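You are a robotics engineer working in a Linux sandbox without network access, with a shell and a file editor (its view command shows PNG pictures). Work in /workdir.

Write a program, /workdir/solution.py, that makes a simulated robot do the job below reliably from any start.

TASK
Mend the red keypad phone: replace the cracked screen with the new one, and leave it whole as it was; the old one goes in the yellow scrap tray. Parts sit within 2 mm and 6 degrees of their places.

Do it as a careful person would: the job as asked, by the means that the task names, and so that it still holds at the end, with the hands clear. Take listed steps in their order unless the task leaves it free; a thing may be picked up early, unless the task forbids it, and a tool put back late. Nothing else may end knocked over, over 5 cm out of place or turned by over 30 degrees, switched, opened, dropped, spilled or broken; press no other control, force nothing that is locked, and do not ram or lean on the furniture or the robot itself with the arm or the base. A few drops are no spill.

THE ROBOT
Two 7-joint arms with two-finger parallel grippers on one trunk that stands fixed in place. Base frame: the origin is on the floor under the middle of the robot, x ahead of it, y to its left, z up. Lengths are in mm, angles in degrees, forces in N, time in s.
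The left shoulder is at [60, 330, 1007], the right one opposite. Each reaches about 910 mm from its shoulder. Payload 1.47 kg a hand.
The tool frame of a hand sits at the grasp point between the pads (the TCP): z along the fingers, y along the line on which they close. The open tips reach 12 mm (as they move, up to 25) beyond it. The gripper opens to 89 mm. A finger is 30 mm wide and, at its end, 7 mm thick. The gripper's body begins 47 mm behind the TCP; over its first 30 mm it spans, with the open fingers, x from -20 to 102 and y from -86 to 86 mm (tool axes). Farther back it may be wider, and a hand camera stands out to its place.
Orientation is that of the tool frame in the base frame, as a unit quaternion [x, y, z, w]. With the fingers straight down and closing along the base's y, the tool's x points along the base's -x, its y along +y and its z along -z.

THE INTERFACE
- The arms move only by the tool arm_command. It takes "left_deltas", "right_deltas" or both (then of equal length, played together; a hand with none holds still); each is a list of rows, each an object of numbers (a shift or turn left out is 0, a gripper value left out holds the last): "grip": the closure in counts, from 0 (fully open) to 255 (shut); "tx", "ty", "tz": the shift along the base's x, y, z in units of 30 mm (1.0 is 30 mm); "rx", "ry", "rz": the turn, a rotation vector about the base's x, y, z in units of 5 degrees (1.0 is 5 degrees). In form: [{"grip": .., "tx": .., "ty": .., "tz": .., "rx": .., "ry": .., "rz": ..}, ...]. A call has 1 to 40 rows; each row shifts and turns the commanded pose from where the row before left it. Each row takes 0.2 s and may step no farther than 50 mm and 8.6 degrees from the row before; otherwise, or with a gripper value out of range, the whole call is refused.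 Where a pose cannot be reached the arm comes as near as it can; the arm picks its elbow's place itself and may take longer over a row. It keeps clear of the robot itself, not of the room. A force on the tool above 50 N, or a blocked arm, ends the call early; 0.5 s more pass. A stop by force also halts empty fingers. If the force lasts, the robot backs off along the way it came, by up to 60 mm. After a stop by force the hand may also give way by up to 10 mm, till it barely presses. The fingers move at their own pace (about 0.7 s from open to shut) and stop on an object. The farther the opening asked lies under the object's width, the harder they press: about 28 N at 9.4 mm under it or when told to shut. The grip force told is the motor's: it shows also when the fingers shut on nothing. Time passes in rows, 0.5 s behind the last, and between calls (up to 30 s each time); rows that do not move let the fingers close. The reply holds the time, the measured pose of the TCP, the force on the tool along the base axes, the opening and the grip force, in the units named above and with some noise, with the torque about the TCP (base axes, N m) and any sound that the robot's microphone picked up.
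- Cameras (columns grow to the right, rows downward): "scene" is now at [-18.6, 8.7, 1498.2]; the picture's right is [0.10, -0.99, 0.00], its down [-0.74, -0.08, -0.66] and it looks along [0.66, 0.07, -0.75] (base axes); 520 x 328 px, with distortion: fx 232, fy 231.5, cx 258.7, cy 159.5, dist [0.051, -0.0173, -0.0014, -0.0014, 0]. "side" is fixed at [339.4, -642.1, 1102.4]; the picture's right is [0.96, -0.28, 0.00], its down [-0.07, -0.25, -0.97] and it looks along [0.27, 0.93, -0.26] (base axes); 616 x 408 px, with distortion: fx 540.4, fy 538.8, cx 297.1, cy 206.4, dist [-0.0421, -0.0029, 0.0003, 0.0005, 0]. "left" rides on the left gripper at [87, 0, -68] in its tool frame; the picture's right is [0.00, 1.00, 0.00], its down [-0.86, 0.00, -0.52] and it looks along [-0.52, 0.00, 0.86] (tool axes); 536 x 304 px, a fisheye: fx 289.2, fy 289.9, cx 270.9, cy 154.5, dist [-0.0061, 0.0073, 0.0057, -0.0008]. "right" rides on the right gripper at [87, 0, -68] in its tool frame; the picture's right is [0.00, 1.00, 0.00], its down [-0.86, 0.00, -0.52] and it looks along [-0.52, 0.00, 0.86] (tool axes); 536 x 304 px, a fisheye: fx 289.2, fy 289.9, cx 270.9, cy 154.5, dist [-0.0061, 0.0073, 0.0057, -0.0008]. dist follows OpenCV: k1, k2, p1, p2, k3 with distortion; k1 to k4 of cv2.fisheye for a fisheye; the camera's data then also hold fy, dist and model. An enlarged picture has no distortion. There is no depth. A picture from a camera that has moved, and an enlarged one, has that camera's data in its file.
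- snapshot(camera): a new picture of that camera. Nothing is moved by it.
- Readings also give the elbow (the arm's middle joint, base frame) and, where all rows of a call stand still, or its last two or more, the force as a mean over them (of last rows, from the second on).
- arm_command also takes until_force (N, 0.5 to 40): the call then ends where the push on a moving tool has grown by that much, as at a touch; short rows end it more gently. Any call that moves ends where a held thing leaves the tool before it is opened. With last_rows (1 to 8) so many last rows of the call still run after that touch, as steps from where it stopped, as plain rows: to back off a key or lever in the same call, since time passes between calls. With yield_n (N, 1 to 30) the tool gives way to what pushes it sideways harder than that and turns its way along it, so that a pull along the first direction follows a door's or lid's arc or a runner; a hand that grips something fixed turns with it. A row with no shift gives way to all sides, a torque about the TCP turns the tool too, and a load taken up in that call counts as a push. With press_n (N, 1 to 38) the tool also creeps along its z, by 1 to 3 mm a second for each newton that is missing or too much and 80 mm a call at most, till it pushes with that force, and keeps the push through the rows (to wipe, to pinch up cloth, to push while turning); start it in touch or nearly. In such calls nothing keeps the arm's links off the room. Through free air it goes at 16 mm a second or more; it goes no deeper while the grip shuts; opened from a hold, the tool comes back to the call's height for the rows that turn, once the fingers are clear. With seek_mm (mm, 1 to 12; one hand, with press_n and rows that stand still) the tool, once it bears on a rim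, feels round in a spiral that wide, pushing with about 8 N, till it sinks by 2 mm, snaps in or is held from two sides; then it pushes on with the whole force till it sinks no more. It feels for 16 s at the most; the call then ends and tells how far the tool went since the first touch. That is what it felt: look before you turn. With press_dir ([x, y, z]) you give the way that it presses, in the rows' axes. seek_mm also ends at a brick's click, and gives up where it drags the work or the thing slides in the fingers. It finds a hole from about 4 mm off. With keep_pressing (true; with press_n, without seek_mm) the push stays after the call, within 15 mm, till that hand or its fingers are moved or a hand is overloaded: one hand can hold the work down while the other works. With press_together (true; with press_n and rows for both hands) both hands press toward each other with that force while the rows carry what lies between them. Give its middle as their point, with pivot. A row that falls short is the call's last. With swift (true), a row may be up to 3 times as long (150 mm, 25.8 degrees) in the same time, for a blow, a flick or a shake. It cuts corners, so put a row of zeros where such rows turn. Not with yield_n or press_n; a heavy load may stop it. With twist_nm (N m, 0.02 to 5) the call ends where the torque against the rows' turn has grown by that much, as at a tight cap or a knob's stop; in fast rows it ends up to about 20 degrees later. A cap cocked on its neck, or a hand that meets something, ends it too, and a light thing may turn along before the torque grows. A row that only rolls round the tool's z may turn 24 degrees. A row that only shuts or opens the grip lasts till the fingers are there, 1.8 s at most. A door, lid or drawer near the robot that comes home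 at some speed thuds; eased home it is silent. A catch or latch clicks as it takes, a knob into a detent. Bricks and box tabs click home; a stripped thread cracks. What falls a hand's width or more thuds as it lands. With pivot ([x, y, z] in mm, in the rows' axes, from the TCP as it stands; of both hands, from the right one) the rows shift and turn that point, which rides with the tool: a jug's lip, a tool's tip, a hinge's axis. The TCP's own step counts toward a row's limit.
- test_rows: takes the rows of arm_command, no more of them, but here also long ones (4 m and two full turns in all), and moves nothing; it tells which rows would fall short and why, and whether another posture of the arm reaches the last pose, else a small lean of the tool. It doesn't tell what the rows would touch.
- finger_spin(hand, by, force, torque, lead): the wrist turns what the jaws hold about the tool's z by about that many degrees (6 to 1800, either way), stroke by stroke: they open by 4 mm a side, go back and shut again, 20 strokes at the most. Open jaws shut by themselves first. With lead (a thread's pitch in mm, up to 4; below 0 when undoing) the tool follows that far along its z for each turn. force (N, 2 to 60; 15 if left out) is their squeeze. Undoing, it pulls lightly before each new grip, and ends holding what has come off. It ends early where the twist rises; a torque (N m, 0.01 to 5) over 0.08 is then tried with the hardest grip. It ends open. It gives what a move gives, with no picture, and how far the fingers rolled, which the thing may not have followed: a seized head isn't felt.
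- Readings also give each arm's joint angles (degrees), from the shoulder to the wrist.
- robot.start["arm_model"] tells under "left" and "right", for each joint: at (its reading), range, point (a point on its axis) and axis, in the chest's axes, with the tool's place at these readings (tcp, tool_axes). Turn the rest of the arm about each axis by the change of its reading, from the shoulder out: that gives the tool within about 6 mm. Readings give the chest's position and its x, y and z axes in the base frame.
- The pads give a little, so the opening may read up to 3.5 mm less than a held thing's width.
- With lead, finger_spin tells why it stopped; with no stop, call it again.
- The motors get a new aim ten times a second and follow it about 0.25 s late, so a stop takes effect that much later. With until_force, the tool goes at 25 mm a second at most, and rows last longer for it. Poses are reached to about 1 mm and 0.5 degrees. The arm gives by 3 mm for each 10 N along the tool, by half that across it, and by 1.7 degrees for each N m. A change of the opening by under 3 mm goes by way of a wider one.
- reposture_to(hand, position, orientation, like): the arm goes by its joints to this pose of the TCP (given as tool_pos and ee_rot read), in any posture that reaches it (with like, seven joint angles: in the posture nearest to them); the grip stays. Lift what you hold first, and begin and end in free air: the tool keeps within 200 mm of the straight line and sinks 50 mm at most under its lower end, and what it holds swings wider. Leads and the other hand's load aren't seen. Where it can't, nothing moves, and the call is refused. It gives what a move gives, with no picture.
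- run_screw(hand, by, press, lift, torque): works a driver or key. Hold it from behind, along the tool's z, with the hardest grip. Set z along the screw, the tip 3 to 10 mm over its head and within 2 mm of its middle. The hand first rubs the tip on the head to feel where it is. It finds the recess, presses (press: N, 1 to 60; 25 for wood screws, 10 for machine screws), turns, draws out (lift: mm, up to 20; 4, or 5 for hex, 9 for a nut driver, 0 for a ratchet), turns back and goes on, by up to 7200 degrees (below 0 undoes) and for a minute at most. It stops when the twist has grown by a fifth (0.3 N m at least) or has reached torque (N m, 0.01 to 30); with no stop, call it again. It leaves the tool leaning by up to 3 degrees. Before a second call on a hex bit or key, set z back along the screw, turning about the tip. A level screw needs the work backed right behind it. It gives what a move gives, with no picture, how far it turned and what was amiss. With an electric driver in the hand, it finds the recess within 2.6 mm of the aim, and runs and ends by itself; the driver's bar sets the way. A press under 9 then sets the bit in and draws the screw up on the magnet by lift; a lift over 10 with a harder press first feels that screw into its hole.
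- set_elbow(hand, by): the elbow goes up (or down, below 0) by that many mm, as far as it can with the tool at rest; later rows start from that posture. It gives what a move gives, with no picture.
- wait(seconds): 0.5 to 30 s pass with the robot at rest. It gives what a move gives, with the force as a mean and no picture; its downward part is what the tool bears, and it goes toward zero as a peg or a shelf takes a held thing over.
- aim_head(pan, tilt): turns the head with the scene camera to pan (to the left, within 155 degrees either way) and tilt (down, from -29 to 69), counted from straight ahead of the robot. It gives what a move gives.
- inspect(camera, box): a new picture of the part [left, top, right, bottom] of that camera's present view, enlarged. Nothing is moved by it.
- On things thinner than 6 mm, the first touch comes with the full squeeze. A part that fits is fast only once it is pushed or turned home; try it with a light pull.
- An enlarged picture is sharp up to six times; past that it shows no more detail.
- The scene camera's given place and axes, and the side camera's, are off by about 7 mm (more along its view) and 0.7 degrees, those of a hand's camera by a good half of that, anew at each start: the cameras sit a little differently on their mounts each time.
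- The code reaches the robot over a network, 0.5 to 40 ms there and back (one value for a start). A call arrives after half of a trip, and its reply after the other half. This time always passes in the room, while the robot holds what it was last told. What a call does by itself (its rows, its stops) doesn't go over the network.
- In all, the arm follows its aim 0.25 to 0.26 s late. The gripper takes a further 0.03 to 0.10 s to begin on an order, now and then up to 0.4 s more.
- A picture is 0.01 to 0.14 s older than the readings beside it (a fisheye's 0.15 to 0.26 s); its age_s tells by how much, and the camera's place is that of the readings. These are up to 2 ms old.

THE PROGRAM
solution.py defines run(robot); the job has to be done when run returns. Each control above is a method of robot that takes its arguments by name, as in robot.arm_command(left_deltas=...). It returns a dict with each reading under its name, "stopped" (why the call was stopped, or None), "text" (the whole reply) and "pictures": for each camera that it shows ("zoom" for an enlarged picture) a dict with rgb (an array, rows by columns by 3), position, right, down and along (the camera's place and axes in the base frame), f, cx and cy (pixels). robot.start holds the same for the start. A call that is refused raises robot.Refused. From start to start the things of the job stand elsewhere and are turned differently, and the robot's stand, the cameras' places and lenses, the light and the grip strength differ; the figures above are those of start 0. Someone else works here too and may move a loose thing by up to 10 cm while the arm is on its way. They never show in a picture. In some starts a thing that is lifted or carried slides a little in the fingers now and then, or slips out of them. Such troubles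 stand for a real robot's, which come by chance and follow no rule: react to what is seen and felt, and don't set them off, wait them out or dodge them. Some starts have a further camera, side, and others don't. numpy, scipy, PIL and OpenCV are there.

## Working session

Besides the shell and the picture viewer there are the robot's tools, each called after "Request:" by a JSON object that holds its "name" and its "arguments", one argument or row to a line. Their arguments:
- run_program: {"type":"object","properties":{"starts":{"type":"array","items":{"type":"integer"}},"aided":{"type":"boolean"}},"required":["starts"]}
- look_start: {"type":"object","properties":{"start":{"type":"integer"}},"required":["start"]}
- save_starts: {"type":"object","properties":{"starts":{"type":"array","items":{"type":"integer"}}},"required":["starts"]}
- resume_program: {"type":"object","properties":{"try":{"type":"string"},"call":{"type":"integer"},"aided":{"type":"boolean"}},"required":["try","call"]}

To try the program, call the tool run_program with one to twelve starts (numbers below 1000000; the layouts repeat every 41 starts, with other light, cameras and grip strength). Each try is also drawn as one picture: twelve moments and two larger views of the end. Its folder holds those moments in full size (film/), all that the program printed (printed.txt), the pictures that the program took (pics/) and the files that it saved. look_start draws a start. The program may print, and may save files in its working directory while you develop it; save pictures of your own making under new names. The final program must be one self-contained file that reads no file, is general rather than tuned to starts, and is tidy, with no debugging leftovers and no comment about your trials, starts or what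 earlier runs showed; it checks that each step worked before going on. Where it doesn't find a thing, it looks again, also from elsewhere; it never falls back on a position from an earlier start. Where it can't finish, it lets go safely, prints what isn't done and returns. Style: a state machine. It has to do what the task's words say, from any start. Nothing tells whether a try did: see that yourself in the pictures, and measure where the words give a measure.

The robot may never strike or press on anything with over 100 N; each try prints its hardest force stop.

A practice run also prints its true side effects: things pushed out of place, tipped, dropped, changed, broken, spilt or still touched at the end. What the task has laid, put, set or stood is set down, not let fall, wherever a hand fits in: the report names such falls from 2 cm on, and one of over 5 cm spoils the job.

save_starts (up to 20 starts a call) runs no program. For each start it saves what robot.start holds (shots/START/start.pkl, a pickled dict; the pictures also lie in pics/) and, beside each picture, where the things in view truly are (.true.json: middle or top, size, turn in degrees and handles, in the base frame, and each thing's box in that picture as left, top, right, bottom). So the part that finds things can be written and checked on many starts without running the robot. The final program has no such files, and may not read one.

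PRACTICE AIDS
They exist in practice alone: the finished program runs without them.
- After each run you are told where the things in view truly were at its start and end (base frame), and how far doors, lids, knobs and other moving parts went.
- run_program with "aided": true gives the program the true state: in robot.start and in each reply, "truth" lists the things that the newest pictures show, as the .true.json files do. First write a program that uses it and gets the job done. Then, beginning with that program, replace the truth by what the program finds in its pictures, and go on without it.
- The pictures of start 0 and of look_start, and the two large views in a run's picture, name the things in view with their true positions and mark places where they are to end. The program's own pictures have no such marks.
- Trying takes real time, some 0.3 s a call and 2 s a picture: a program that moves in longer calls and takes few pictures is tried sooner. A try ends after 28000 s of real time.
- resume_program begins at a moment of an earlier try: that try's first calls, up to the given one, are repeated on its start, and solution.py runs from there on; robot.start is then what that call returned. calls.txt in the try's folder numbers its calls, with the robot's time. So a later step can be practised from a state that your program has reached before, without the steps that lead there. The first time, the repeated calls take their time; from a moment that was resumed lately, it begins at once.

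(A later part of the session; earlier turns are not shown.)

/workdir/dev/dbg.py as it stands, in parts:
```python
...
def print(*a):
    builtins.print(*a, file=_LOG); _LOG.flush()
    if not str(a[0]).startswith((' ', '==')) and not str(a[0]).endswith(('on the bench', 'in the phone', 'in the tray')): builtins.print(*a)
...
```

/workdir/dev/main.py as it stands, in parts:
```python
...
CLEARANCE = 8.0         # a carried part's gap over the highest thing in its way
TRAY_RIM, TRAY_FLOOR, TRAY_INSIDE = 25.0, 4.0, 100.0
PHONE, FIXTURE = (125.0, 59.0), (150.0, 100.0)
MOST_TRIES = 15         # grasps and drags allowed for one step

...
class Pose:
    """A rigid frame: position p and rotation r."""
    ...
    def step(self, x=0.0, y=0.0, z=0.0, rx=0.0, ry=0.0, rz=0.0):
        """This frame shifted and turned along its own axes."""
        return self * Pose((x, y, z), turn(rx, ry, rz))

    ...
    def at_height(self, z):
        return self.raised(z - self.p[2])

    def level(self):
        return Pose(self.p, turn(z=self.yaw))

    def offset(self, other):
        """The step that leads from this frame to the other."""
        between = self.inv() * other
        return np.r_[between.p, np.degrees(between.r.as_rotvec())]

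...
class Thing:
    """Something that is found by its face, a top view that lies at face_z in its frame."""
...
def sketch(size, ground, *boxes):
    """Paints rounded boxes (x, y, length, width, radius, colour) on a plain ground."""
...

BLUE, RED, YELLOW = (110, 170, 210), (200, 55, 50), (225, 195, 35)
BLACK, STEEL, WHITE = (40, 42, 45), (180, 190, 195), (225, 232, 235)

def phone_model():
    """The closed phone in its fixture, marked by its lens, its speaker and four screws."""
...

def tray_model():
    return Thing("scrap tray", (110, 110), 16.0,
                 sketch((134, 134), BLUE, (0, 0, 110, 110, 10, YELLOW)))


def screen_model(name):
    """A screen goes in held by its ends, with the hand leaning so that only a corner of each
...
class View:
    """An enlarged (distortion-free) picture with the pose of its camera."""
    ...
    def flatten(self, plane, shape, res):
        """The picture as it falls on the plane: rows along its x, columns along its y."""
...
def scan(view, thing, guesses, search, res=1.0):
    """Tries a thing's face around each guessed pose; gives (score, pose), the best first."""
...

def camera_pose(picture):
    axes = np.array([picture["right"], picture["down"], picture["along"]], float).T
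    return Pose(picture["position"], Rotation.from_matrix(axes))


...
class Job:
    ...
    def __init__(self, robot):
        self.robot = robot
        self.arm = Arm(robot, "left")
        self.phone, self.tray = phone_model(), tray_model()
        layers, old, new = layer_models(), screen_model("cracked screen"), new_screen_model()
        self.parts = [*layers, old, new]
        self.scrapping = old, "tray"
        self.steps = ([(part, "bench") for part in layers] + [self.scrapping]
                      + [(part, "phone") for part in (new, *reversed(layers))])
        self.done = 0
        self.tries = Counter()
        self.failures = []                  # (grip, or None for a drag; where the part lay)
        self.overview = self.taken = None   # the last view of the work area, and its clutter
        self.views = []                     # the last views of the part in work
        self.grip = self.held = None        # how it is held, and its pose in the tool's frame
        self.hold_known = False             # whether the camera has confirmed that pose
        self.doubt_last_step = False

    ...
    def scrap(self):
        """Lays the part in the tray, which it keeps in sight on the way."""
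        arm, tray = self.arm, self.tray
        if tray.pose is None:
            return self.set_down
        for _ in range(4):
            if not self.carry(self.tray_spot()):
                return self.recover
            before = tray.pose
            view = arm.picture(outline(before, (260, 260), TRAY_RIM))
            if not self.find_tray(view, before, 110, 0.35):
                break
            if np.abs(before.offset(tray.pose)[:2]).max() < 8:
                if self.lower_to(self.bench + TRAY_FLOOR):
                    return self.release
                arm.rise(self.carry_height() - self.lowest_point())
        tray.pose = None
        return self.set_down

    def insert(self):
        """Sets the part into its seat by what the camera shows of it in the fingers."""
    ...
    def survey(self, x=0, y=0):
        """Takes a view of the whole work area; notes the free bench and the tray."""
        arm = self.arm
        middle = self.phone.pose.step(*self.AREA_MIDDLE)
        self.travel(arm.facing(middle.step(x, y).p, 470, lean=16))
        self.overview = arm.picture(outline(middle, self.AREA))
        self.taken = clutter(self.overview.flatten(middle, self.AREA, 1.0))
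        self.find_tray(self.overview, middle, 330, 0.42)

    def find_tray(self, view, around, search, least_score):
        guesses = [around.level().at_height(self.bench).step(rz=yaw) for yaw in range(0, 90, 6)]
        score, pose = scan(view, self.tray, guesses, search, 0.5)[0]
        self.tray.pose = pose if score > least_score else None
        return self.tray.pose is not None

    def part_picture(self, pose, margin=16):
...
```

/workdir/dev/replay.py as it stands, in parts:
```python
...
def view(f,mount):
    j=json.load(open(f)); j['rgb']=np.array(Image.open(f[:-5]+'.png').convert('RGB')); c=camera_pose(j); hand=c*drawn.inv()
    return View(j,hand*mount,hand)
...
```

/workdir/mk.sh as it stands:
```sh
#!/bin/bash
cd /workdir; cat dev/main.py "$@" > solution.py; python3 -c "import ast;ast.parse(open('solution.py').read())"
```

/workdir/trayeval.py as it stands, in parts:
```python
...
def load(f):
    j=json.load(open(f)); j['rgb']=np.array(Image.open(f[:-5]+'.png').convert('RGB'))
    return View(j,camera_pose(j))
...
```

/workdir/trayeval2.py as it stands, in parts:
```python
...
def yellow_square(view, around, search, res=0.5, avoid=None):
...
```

```bash
cd /workdir && cat > trayeval3.py <<'E'
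from trayeval2 import *
R=pickle.load(open('trayres.pkl','rb'))
byrun={}
for r in R: byrun.setdefault(r[0].split('/')[1],[]).append(r)
num=lambda f:int(f.split('/')[-1].split('_')[0])
out=[];ims=[]
for run,rs in byrun.items():
    for f in sorted(glob.glob(f'runs/{run}/pics/*_zoom.json'),key=num):
        j=json.load(open(f))
        if j['position'][2]<915 and j['f']<260:
            prev=[r for r in rs if num(r[0])<num(f)]
            nxt=[r for r in rs if num(r[0])>num(f)]
            if not prev: continue
            before=prev[-1][6]
            if np.linalg.norm(before.p[:2]-j['position'][:2])>200: continue
            v=load(f)
            s,p=yellow_square(v,before,110)
            so,po=scan(v,tray_model(),[before.step(rz=y) for y in range(0,90,6)],110,0.5)[0]
            ref=(nxt or prev)[0][6]
            out.append((f,s,*ref.offset(p)[:2],so,*ref.offset(po)[:2]))
a=np.array([o[1:] for o in out]); print(len(a))
for k,n in enumerate('score dx dy oldscore olddx olddy'.split()): print(n,np.percentile(a[:,k],[0,5,50,95,100]).round(2))
for o in sorted(out,key=lambda o:o[1])[:8]: print(o[0],np.round(o[1:],2))
for o in sorted(out,key=lambda o:-np.hypot(*o[2:4]))[:6]: print(o[0],np.round(o[1:],2))
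pickle.dump(out,open('close.pkl','wb'))
M=Image.new('RGB',(1500,600))
for k,o in enumerate(sorted(out,key=lambda o:o[1])[:10]):
    im=Image.open(o[0][:-5]+'.png'); im.thumbnail((300,300)); M.paste(im,(300*(k%5),300*(k//5)))
M.save('m.png')
E
time python3 trayeval3.py
```

```text
70
score [0.45 0.48 0.53 0.64 0.88]
dx [-13.67  -9.83  -1.91   8.12  13.94]
dy [-8.42 -3.92  2.2   9.1  15.44]
oldscore [0.38 0.39 0.43 0.51 0.57]
olddx [-14.13  -9.13  -1.46   6.74   8.92]
olddy [-5.34 -4.48  1.84  8.33 14.77]
runs/030_start984/pics/277_zoom.json [0.45 8.2  6.73 0.4  8.29 4.82]
runs/031_start984/pics/280_zoom.json [0.46 6.92 5.08 0.4  8.46 4.56]
runs/021_start0/pics/311_zoom.json [  0.47 -12.22  -0.22   0.39  -4.82  -0.99]
runs/029_start31/pics/275_zoom.json [ 0.48 -5.3   9.47  0.39 -4.04 11.81]
runs/021_start0/pics/409_zoom.json [ 0.48 -4.    0.71  0.39 -4.87 -1.01]
runs/023_start12/pics/304_zoom.json [  0.48 -10.06  -0.57   0.39  -8.97  -4.57]
runs/030_start987/pics/268_zoom.json [ 0.48 -3.37 -8.42  0.4  -0.65 -5.34]
runs/023_start0/pics/290_zoom.json [ 0.48 -2.95  1.5   0.39 -5.03 -0.  ]
runs/024_start10/pics/277_zoom.json [ 0.53  1.98 15.44  0.42  1.49 14.77]
runs/021_start0/pics/566_zoom.json [ 0.49 13.94  1.82  0.38  6.82  3.31]
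runs/029_start32/pics/277_zoom.json [  0.53 -13.67   1.73   0.4  -14.13   0.98]
runs/021_start0/pics/616_zoom.json [ 0.5  12.29  2.54  0.38  6.63 -2.31]
runs/032_start123456/pics/275_zoom.json [ 0.52 -4.22 11.75  0.42 -6.3  10.25]
runs/021_start0/pics/311_zoom.json [  0.47 -12.22  -0.22   0.39  -4.82  -0.99]
real	0m33.716s
user	0m31.407s
sys	0m2.058s
```

View /workdir/m.png

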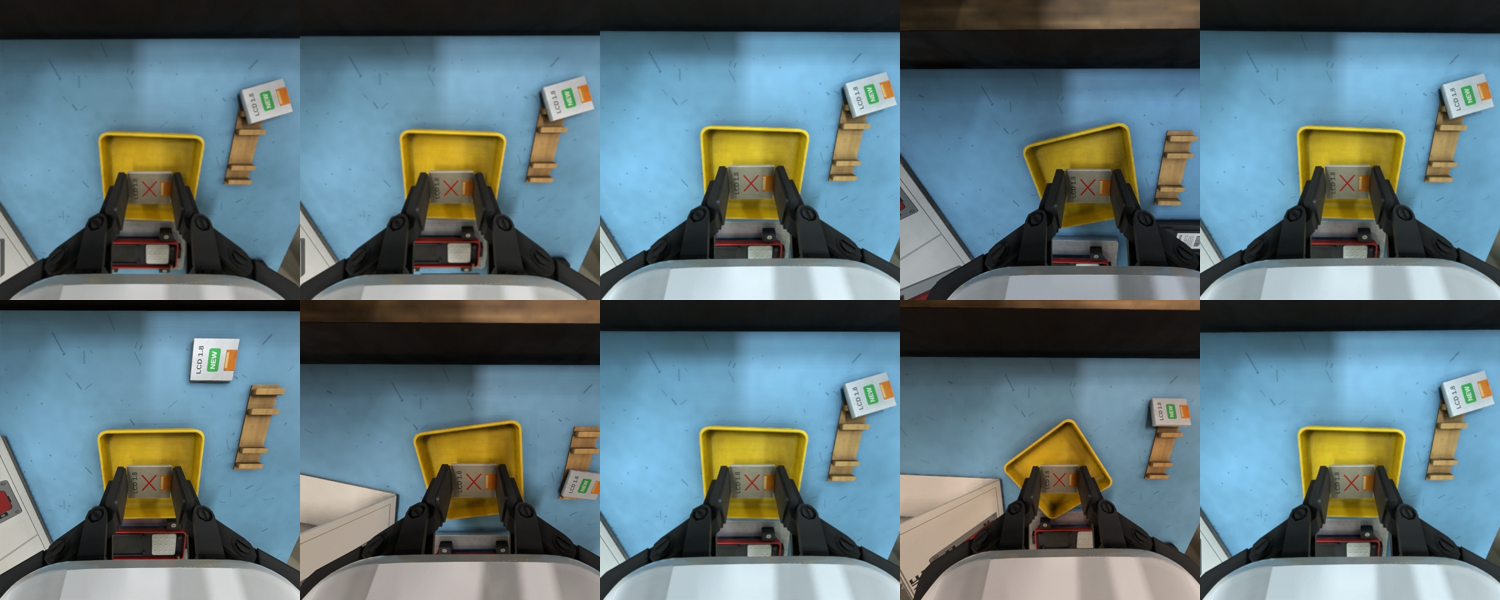

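```bash
cd /workdir && python3 - <<'E'
s=open('dev/main.py').read()
def rep(a,b):
    global s
    assert s.count(a)==1,(a,s.count(a)); s=s.replace(a,b)
rep('''TRAY_RIM, TRAY_FLOOR, TRAY_INSIDE = 25.0, 4.0, 100.0
PHONE, FIXTURE = (125.0, 59.0), (150.0, 100.0)
''','''TRAY_RIM, TRAY_FLOOR, TRAY_INSIDE = 25.0, 4.0, 100.0
PHONE, FIXTURE, TRAY = (125.0, 59.0), (150.0, 100.0), (110.0, 110.0)
''')
rep('''BLUE, RED, YELLOW = (110, 170, 210), (200, 55, 50), (225, 195, 35)
''','''BLUE, RED = (110, 170, 210), (200, 55, 50)
''')
rep('''def tray_model():
    return Thing("scrap tray", (110, 110), 16.0,
                 sketch((134, 134), BLUE, (0, 0, 110, 110, 10, YELLOW)))


''','')
rep('''def camera_pose(picture):''','''def yellowness(image):
    """1 where a picture has the tray's colour, in any light; 0 on wood and on all else."""
    red, green, blue = np.moveaxis(np.log(image.clip(5)), 2, 0)
    return np.clip((green - blue - 2 * np.abs(red - green - 0.12) - 0.2) / 0.3, 0, 1)


def find_tray(view, around, search, least_share):
    """The pose of the tray near a level pose on the bench, or None if too little of it shows."""
    res = 0.5
    margin, side = int(search * res), int(TRAY[0] * res)
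    square = np.pad(np.ones((side, side), np.float32), 6, constant_values=-1) / side ** 2
    hits = []
    for yaw in range(0, 90, 6):
        plane = around.step(z=TRAY_RIM, rz=yaw)
        seen = view.flatten(plane, np.add(square.shape, 2 * margin), res)
        _, share, _, (j, i) = cv2.minMaxLoc(cv2.matchTemplate(yellowness(seen), square, cv2.TM_CCORR))
        hits.append((share, plane.step((i - margin) / res, (j - margin) / res, -TRAY_RIM)))
    share, pose = max(hits, key=lambda hit: hit[0])
    return pose if share > least_share else None


def camera_pose(picture):''')
rep('''self.phone, self.tray = phone_model(), tray_model()''','''self.phone, self.tray = phone_model(), Thing("scrap tray", TRAY, TRAY_RIM)''')
rep('''            if not self.find_tray(view, before, 110, 0.35):
                break
''','''            tray.pose = find_tray(view, before, 110, 0.3)
            if tray.pose is None:
                break
''')
rep('''        self.find_tray(self.overview, middle, 330, 0.42)

    def find_tray(self, view, around, search, least_score):
        guesses = [around.level().at_height(self.bench).step(rz=yaw) for yaw in range(0, 90, 6)]
        score, pose = scan(view, self.tray, guesses, search, 0.5)[0]
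        self.tray.pose = pose if score > least_score else None
        return self.tray.pose is not None
''','''        self.tray.pose = find_tray(self.overview, middle, 330, 0.45)
''')
open('dev/main.py','w').write(s)
E
awk 'length>100{print FILENAME": "FNR": "length}' dev/main.py; grep -n "YELLOW\|tray_model" dev/main.py dev/dbg.py
cat > trayeval4.py <<'E'
import sys,pickle,json,numpy as np,cv2
sys.path.insert(0,'dev')
import main
from main import *
from PIL import Image
def load(f,gain=(1,1,1)):
    j=json.load(open(f)); j['rgb']=(np.array(Image.open(f[:-5]+'.png').convert('RGB'))*np.array(gain)).clip(0,255)
    return View(j,camera_pose(j))
R=pickle.load(open('trayres.pkl','rb')); S=dict(pickle.load(open('surveys.pkl','rb')))
C=pickle.load(open('close.pkl','rb'))
num=lambda f:int(f.split('/')[-1].split('_')[0])
d=[]
for c in C:
    run=c[0].split('/')[1]
    rs=[r for r in R if r[0].split('/')[1]==run and num(r[0])>num(c[0])]
    if not rs: continue
    r=rs[0]; ref=find_tray(load(r[0]),Pose(S[r[0]]).step(-95,10),330,.45)
    p=find_tray(load(c[0]),ref,110,.3)
    d.append([*(p.p-ref.p)[:2],(ref.offset(p)[5]+45)%90-45])
print('close vs survey',np.percentile(d,[0,5,50,95,100],axis=0).round(1).T)
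seen=set(); sub=[]
for r in sorted(R,key=lambda r:r[1]-r[2]):
    k=r[0].split('/')[1]
    if k not in seen: seen.add(k); sub.append(r)
sub=sub[:30]
for gain in [(1,1,1),(1.15,1,.85),(.85,1,1.15),(1,1.12,1),(1,.88,1),(1.35,1.35,1.35),(.5,.5,.5)]:
    bad=0
    for r in sub:
        p=find_tray(load(r[0],gain),Pose(S[r[0]]).step(-95,10),330,.45)
        if p is None or np.linalg.norm(p.p-r[6].p)>8: bad+=1
    badc=sum(find_tray(load(c[0],gain),Pose((*json.load(open(c[0]))['position'][:2],740)),160,.3) is None for c in C[::3])
    print(gain,'survey bad',bad,'of',len(sub),'close none',badc,'of',len(C[::3]))
E
time python3 trayeval4.py
```

```text
dev/main.py: 433: 102
close vs survey [[-15.   -7.5  -2.    6.3   8. ]
 [-14.1 -10.   -3.5   3.3   8. ]
 [ -6.   -6.    0.    6.    6. ]]
(1, 1, 1) survey bad 0 of 30 close none 0 of 24
(1.15, 1, 0.85) survey bad 0 of 30 close none 0 of 24
(0.85, 1, 1.15) survey bad 1 of 30 close none 0 of 24
(1, 1.12, 1) survey bad 0 of 30 close none 0 of 24
(1, 0.88, 1) survey bad 5 of 30 close none 0 of 24
(1.35, 1.35, 1.35) survey bad 0 of 30 close none 0 of 24
(0.5, 0.5, 0.5) survey bad 0 of 30 close none 0 of 24
real	1m35.600s
user	1m56.392s
sys	0m7.409s
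```

```bash
cd /workdir && cat > traycol.py <<'E'
from trayeval import *
R=pickle.load(open('trayres.pkl','rb')); seen=set(); A=[]
for r in R:
    k=r[0].split('/')[1].split('_')[1]
    if k in seen: continue
    seen.add(k); v=load(r[0]); im=v.flatten(r[6].step(z=16),(44,44),0.5)
    rr,g,b=np.moveaxis(np.log(im.clip(5)),2,0)
    A.append([np.median(rr-g),np.median(g-b),np.percentile(g-b,10),np.median(im[...,0])])
A=np.array(A); print(len(A)); print(np.percentile(A,[0,5,50,95,100],axis=0).round(2).T); print(A.std(0).round(3))
E
python3 traycol.py
```

```text
58
[[9.0000e-02 1.0000e-01 1.7000e-01 2.3000e-01 2.5000e-01]
 [6.8000e-01 7.8000e-01 9.0000e-01 1.1400e+00 1.2000e+00]
 [5.6000e-01 6.4000e-01 7.7000e-01 9.1000e-01 1.0500e+00]
 [1.6229e+02 1.7497e+02 2.1437e+02 2.4689e+02 2.5444e+02]]
[ 0.037  0.11   0.083 23.672]
```

```bash
cd /workdir && python3 - <<'E'
s=open('dev/main.py').read()
def rep(a,b):
    global s
    assert s.count(a)==1,(a,s.count(a)); s=s.replace(a,b)
rep("red - green - 0.12","red - green - 0.16")
rep('''        seen = view.flatten(plane, np.add(square.shape, 2 * margin), res)
        _, share, _, (j, i) = cv2.minMaxLoc(cv2.matchTemplate(yellowness(seen), square, cv2.TM_CCORR))
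''','''        seen = yellowness(view.flatten(plane, np.add(square.shape, 2 * margin), res))
        _, share, _, (j, i) = cv2.minMaxLoc(cv2.matchTemplate(seen, square, cv2.TM_CCORR))
''')
open('dev/main.py','w').write(s)
E
sed -i 's/red - green - 0.12/red - green - 0.16/' trayeval2.py; (python3 trayeval2.py | head -2) & python3 trayeval4.py; wait
```

```text
close vs survey [[-18.   -7.3  -2.    6.3   8. ]
 [-14.1  -9.6  -3.8   2.   10. ]
 [ -6.    0.    0.    4.2   6. ]]
(1, 1, 1) survey bad 0 of 30 close none 0 of 24
(1.15, 1, 0.85) survey bad 0 of 30 close none 0 of 24
(0.85, 1, 1.15) survey bad 2 of 30 close none 0 of 24
(1, 1.12, 1) survey bad 0 of 30 close none 0 of 24
(1, 0.88, 1) survey bad 0 of 30 close none 0 of 24
(1.35, 1.35, 1.35) survey bad 0 of 30 close none 0 of 24
(0.5, 0.5, 0.5) survey bad 0 of 30 close none 0 of 24
true [0.76 0.77 0.78 0.92 0.96 0.97 0.98]
false [0.01 0.01 0.02 0.07 0.12 0.13 0.13]
```

```bash
cd /workdir && ./mk.sh && cmp solution.py dev/main.py && python3 - <<'E'
import glob,json,numpy as np
for d in sorted(glob.glob('runs/02[89]*')+glob.glob('runs/03*')):
    L=open(d+'/calls.txt').read().strip().split('\n')
    P=np.array([json.load(open(f))['position'] for f in glob.glob(d+'/pics/*_zoom.json')])
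    low=P[P[:,2]<920]
    extra=[l for l in open(d+'/printed.txt').read().strip().split('\n') if not l.endswith(('on the bench','in the phone','in the tray','mended')) and 'found at' not in l]
    print(d[5:],L[-1].split()[:2],'minx',int(low[:,0].min()),'miny',int(low[:,1].min()),len(extra))
E
```

```text
028_start20 ['518', '574.6'] minx 364 miny -24 2
028_start21 ['512', '560.0'] minx 442 miny -67 1
028_start22 ['493', '544.5'] minx 549 miny 4 0
028_start23 ['518', '563.9'] minx 526 miny -49 1
028_start24 ['518', '562.5'] minx 481 miny 51 1
028_start25 ['553', '607.9'] minx 456 miny -56 1
029_start26 ['502', '578.9'] minx 523 miny 8 0
029_start27 ['616', '668.0'] minx 424 miny -33 1
029_start28 ['518', '593.7'] minx 509 miny 17 1
029_start29 ['545', '584.8'] minx 459 miny -22 1
029_start30 ['537', '591.0'] minx 567 miny -83 2
029_start31 ['566', '615.0'] minx 408 miny -13 3
029_start32 ['566', '631.2'] minx 534 miny -27 2
029_start33 ['538', '592.8'] minx 569 miny -94 0
030_start984 ['659', '734.3'] minx 577 miny -156 0
030_start985 ['510', '579.3'] minx 480 miny -75 0
030_start986 ['535', '590.0'] minx 479 miny 28 0
030_start987 ['508', '556.4'] minx 552 miny 33 0
030_start988 ['511', '567.2'] minx 576 miny -167 0
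030_start989 ['536', '591.8'] minx 379 miny -46 0
030_start990 ['579', '638.5'] minx 580 miny -24 2
030_start991 ['585', '650.2'] minx 569 miny -70 1
030_start992 ['507', '564.6'] minx 488 miny -22 0
030_start993 ['522', '569.5'] minx 437 miny -77 0
030_start994 ['509', '568.1'] minx 510 miny -38 0
030_start995 ['522', '590.2'] minx 614 miny -19 1
031_start984 ['508', '556.5'] minx 578 miny -154 1
032_start123456 ['522', '547.1'] minx 380 miny -50 0
032_start34 ['542', '568.1'] minx 407 miny -105 0
032_start35 ['553', '585.5'] minx 433 miny -50 1
032_start36 ['517', '560.5'] minx 430 miny 57 0
032_start37 ['619', '707.8'] minx 452 miny -65 4
032_start38 ['597', '651.5'] minx 555 miny -19 3
032_start39 ['507', '539.2'] minx 506 miny 43 0
032_start40 ['536', '568.3'] minx 384 miny -75 0
032_start50012 ['555', '610.0'] minx 569 miny -99 0
032_start61873 ['685', '780.9'] minx 304 miny -211 0
032_start77777 ['542', '588.1'] minx 577 miny -155 1
032_start900001 ['505', '564.5'] minx 515 miny -39 0
```

Request:
{"name": "run_program", "arguments": {
  "starts": [61873]
}}

```text
start 61873: the program ran to its end; ended at 624 s after 571 calls; force stops 0; side effects: none; picture: runs/033_start61873/film.png
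truly, at the start (base frame, mm): new screen middle [578.0, -51.0, 749.0], turned -91.0 degrees; red front shell middle [700.0, 160.0, 760.0], turned -90.0 degrees; red battery cover middle [700.0, 160.0, 768.0], turned -90.0 degrees; yellow scrap tray top [719.0, 31.0, 744.0], turned -54.0 degrees; kitchen scale tare button middle [514.0, -305.0, 797.0], slid to -0.0 (shut 0.0, open 2.0); kitchen scale middle [600.0, -250.0, 787.0], turned -90.0 degrees; top left small parts cabinet drawer middle [804.0, -230.0, 1026.0], slid to 0.0 (shut 0.0, open 125.0); second left small parts cabinet drawer middle [804.0, -230.0, 953.0], slid to 0.0 (shut 0.0, open 125.0); third left small parts cabinet drawer middle [804.0, -230.0, 880.0], slid to 0.0 (shut 0.0, open 125.0); top left drawer middle [575.0, -316.0, 649.0], slid to 0.0 (shut 0.0, open 280.0); yellow scrap tray middle [719.0, 31.0, 752.0], turned -54.0 degrees
truly, at the end (base frame, mm): new screen middle [724.0, 159.0, 759.0], turned -90.0 degrees; red front shell middle [700.0, 160.0, 760.0], turned -90.0 degrees; red battery cover middle [700.0, 160.0, 768.0], turned -90.0 degrees; cracked screen middle [719.0, 33.0, 746.0], turned -90.0 degrees; yellow scrap tray top [719.0, 31.0, 744.0], turned -54.0 degrees; phone leaflet middle [920.0, 252.0, 873.0], turned -93.0 degrees; kitchen scale tare button middle [514.0, -305.0, 797.0], slid to -0.0 (shut 0.0, open 2.0); yellow scrap tray middle [719.0, 31.0, 752.0], turned -54.0 degrees; kitchen scale middle [600.0, -250.0, 787.0], turned -90.0 degrees; top left small parts cabinet drawer middle [804.0, -230.0, 1026.0], slid to 0.0 (shut 0.0, open 125.0); second left small parts cabinet drawer middle [804.0, -230.0, 953.0], slid to 0.0 (shut 0.0, open 125.0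); third left small parts cabinet drawer middle [804.0, -230.0, 880.0], slid to 0.0 (shut 0.0, open 125.0); second second small parts cabinet drawer middle [901.0, -230.0, 953.0], slid to 0.0 (shut 0.0, open 125.0)
truly, parts that move: kitchen scale tare button slides from 0 (shut) to 2 (open) mm: -0 at the start, -0 to -0 on the way, -0 at the end; top left small parts cabinet drawer slides from 0 (shut) to 125 (open) mm: 0 at the start, 0 to 0 on the way, 0 at the end; second left small parts cabinet drawer slides from 0 (shut) to 125 (open) mm: 0 at the start, 0 to 0 on the way, 0 at the end; third left small parts cabinet drawer slides from 0 (shut) to 125 (open) mm: 0 at the start, 0 to 0 on the way, 0 at the end; top left drawer slides from 0 (shut) to 280 (open) mm: 0 at the start, 0 to 0 on the way, 0 at the end; third second small parts cabinet drawer slides from 0 (shut) to 125 (open) mm: 0 at the start, 0 to 0 on the way, 0 at the end; second second small parts cabinet drawer slides from 0 (shut) to 125 (open) mm: 0 at the start, 0 to 0 on the way, 0 at the end; lower left drawer slides from 0 (shut) to 280 (open) mm: 0 at the start, 0 to 0 on the way, 0 at the end
phone found at [700.2 160.  740.5]
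cover: on the bench
battery: on the bench
inner frame: on the bench
board: on the bench
cracked screen: in the tray
new screen: in the phone
board: in the phone
inner frame: not seen where it was
inner frame: in the phone
battery: in the phone
cover: in the phone
cracked screen: in the tray
the phone is mended
```

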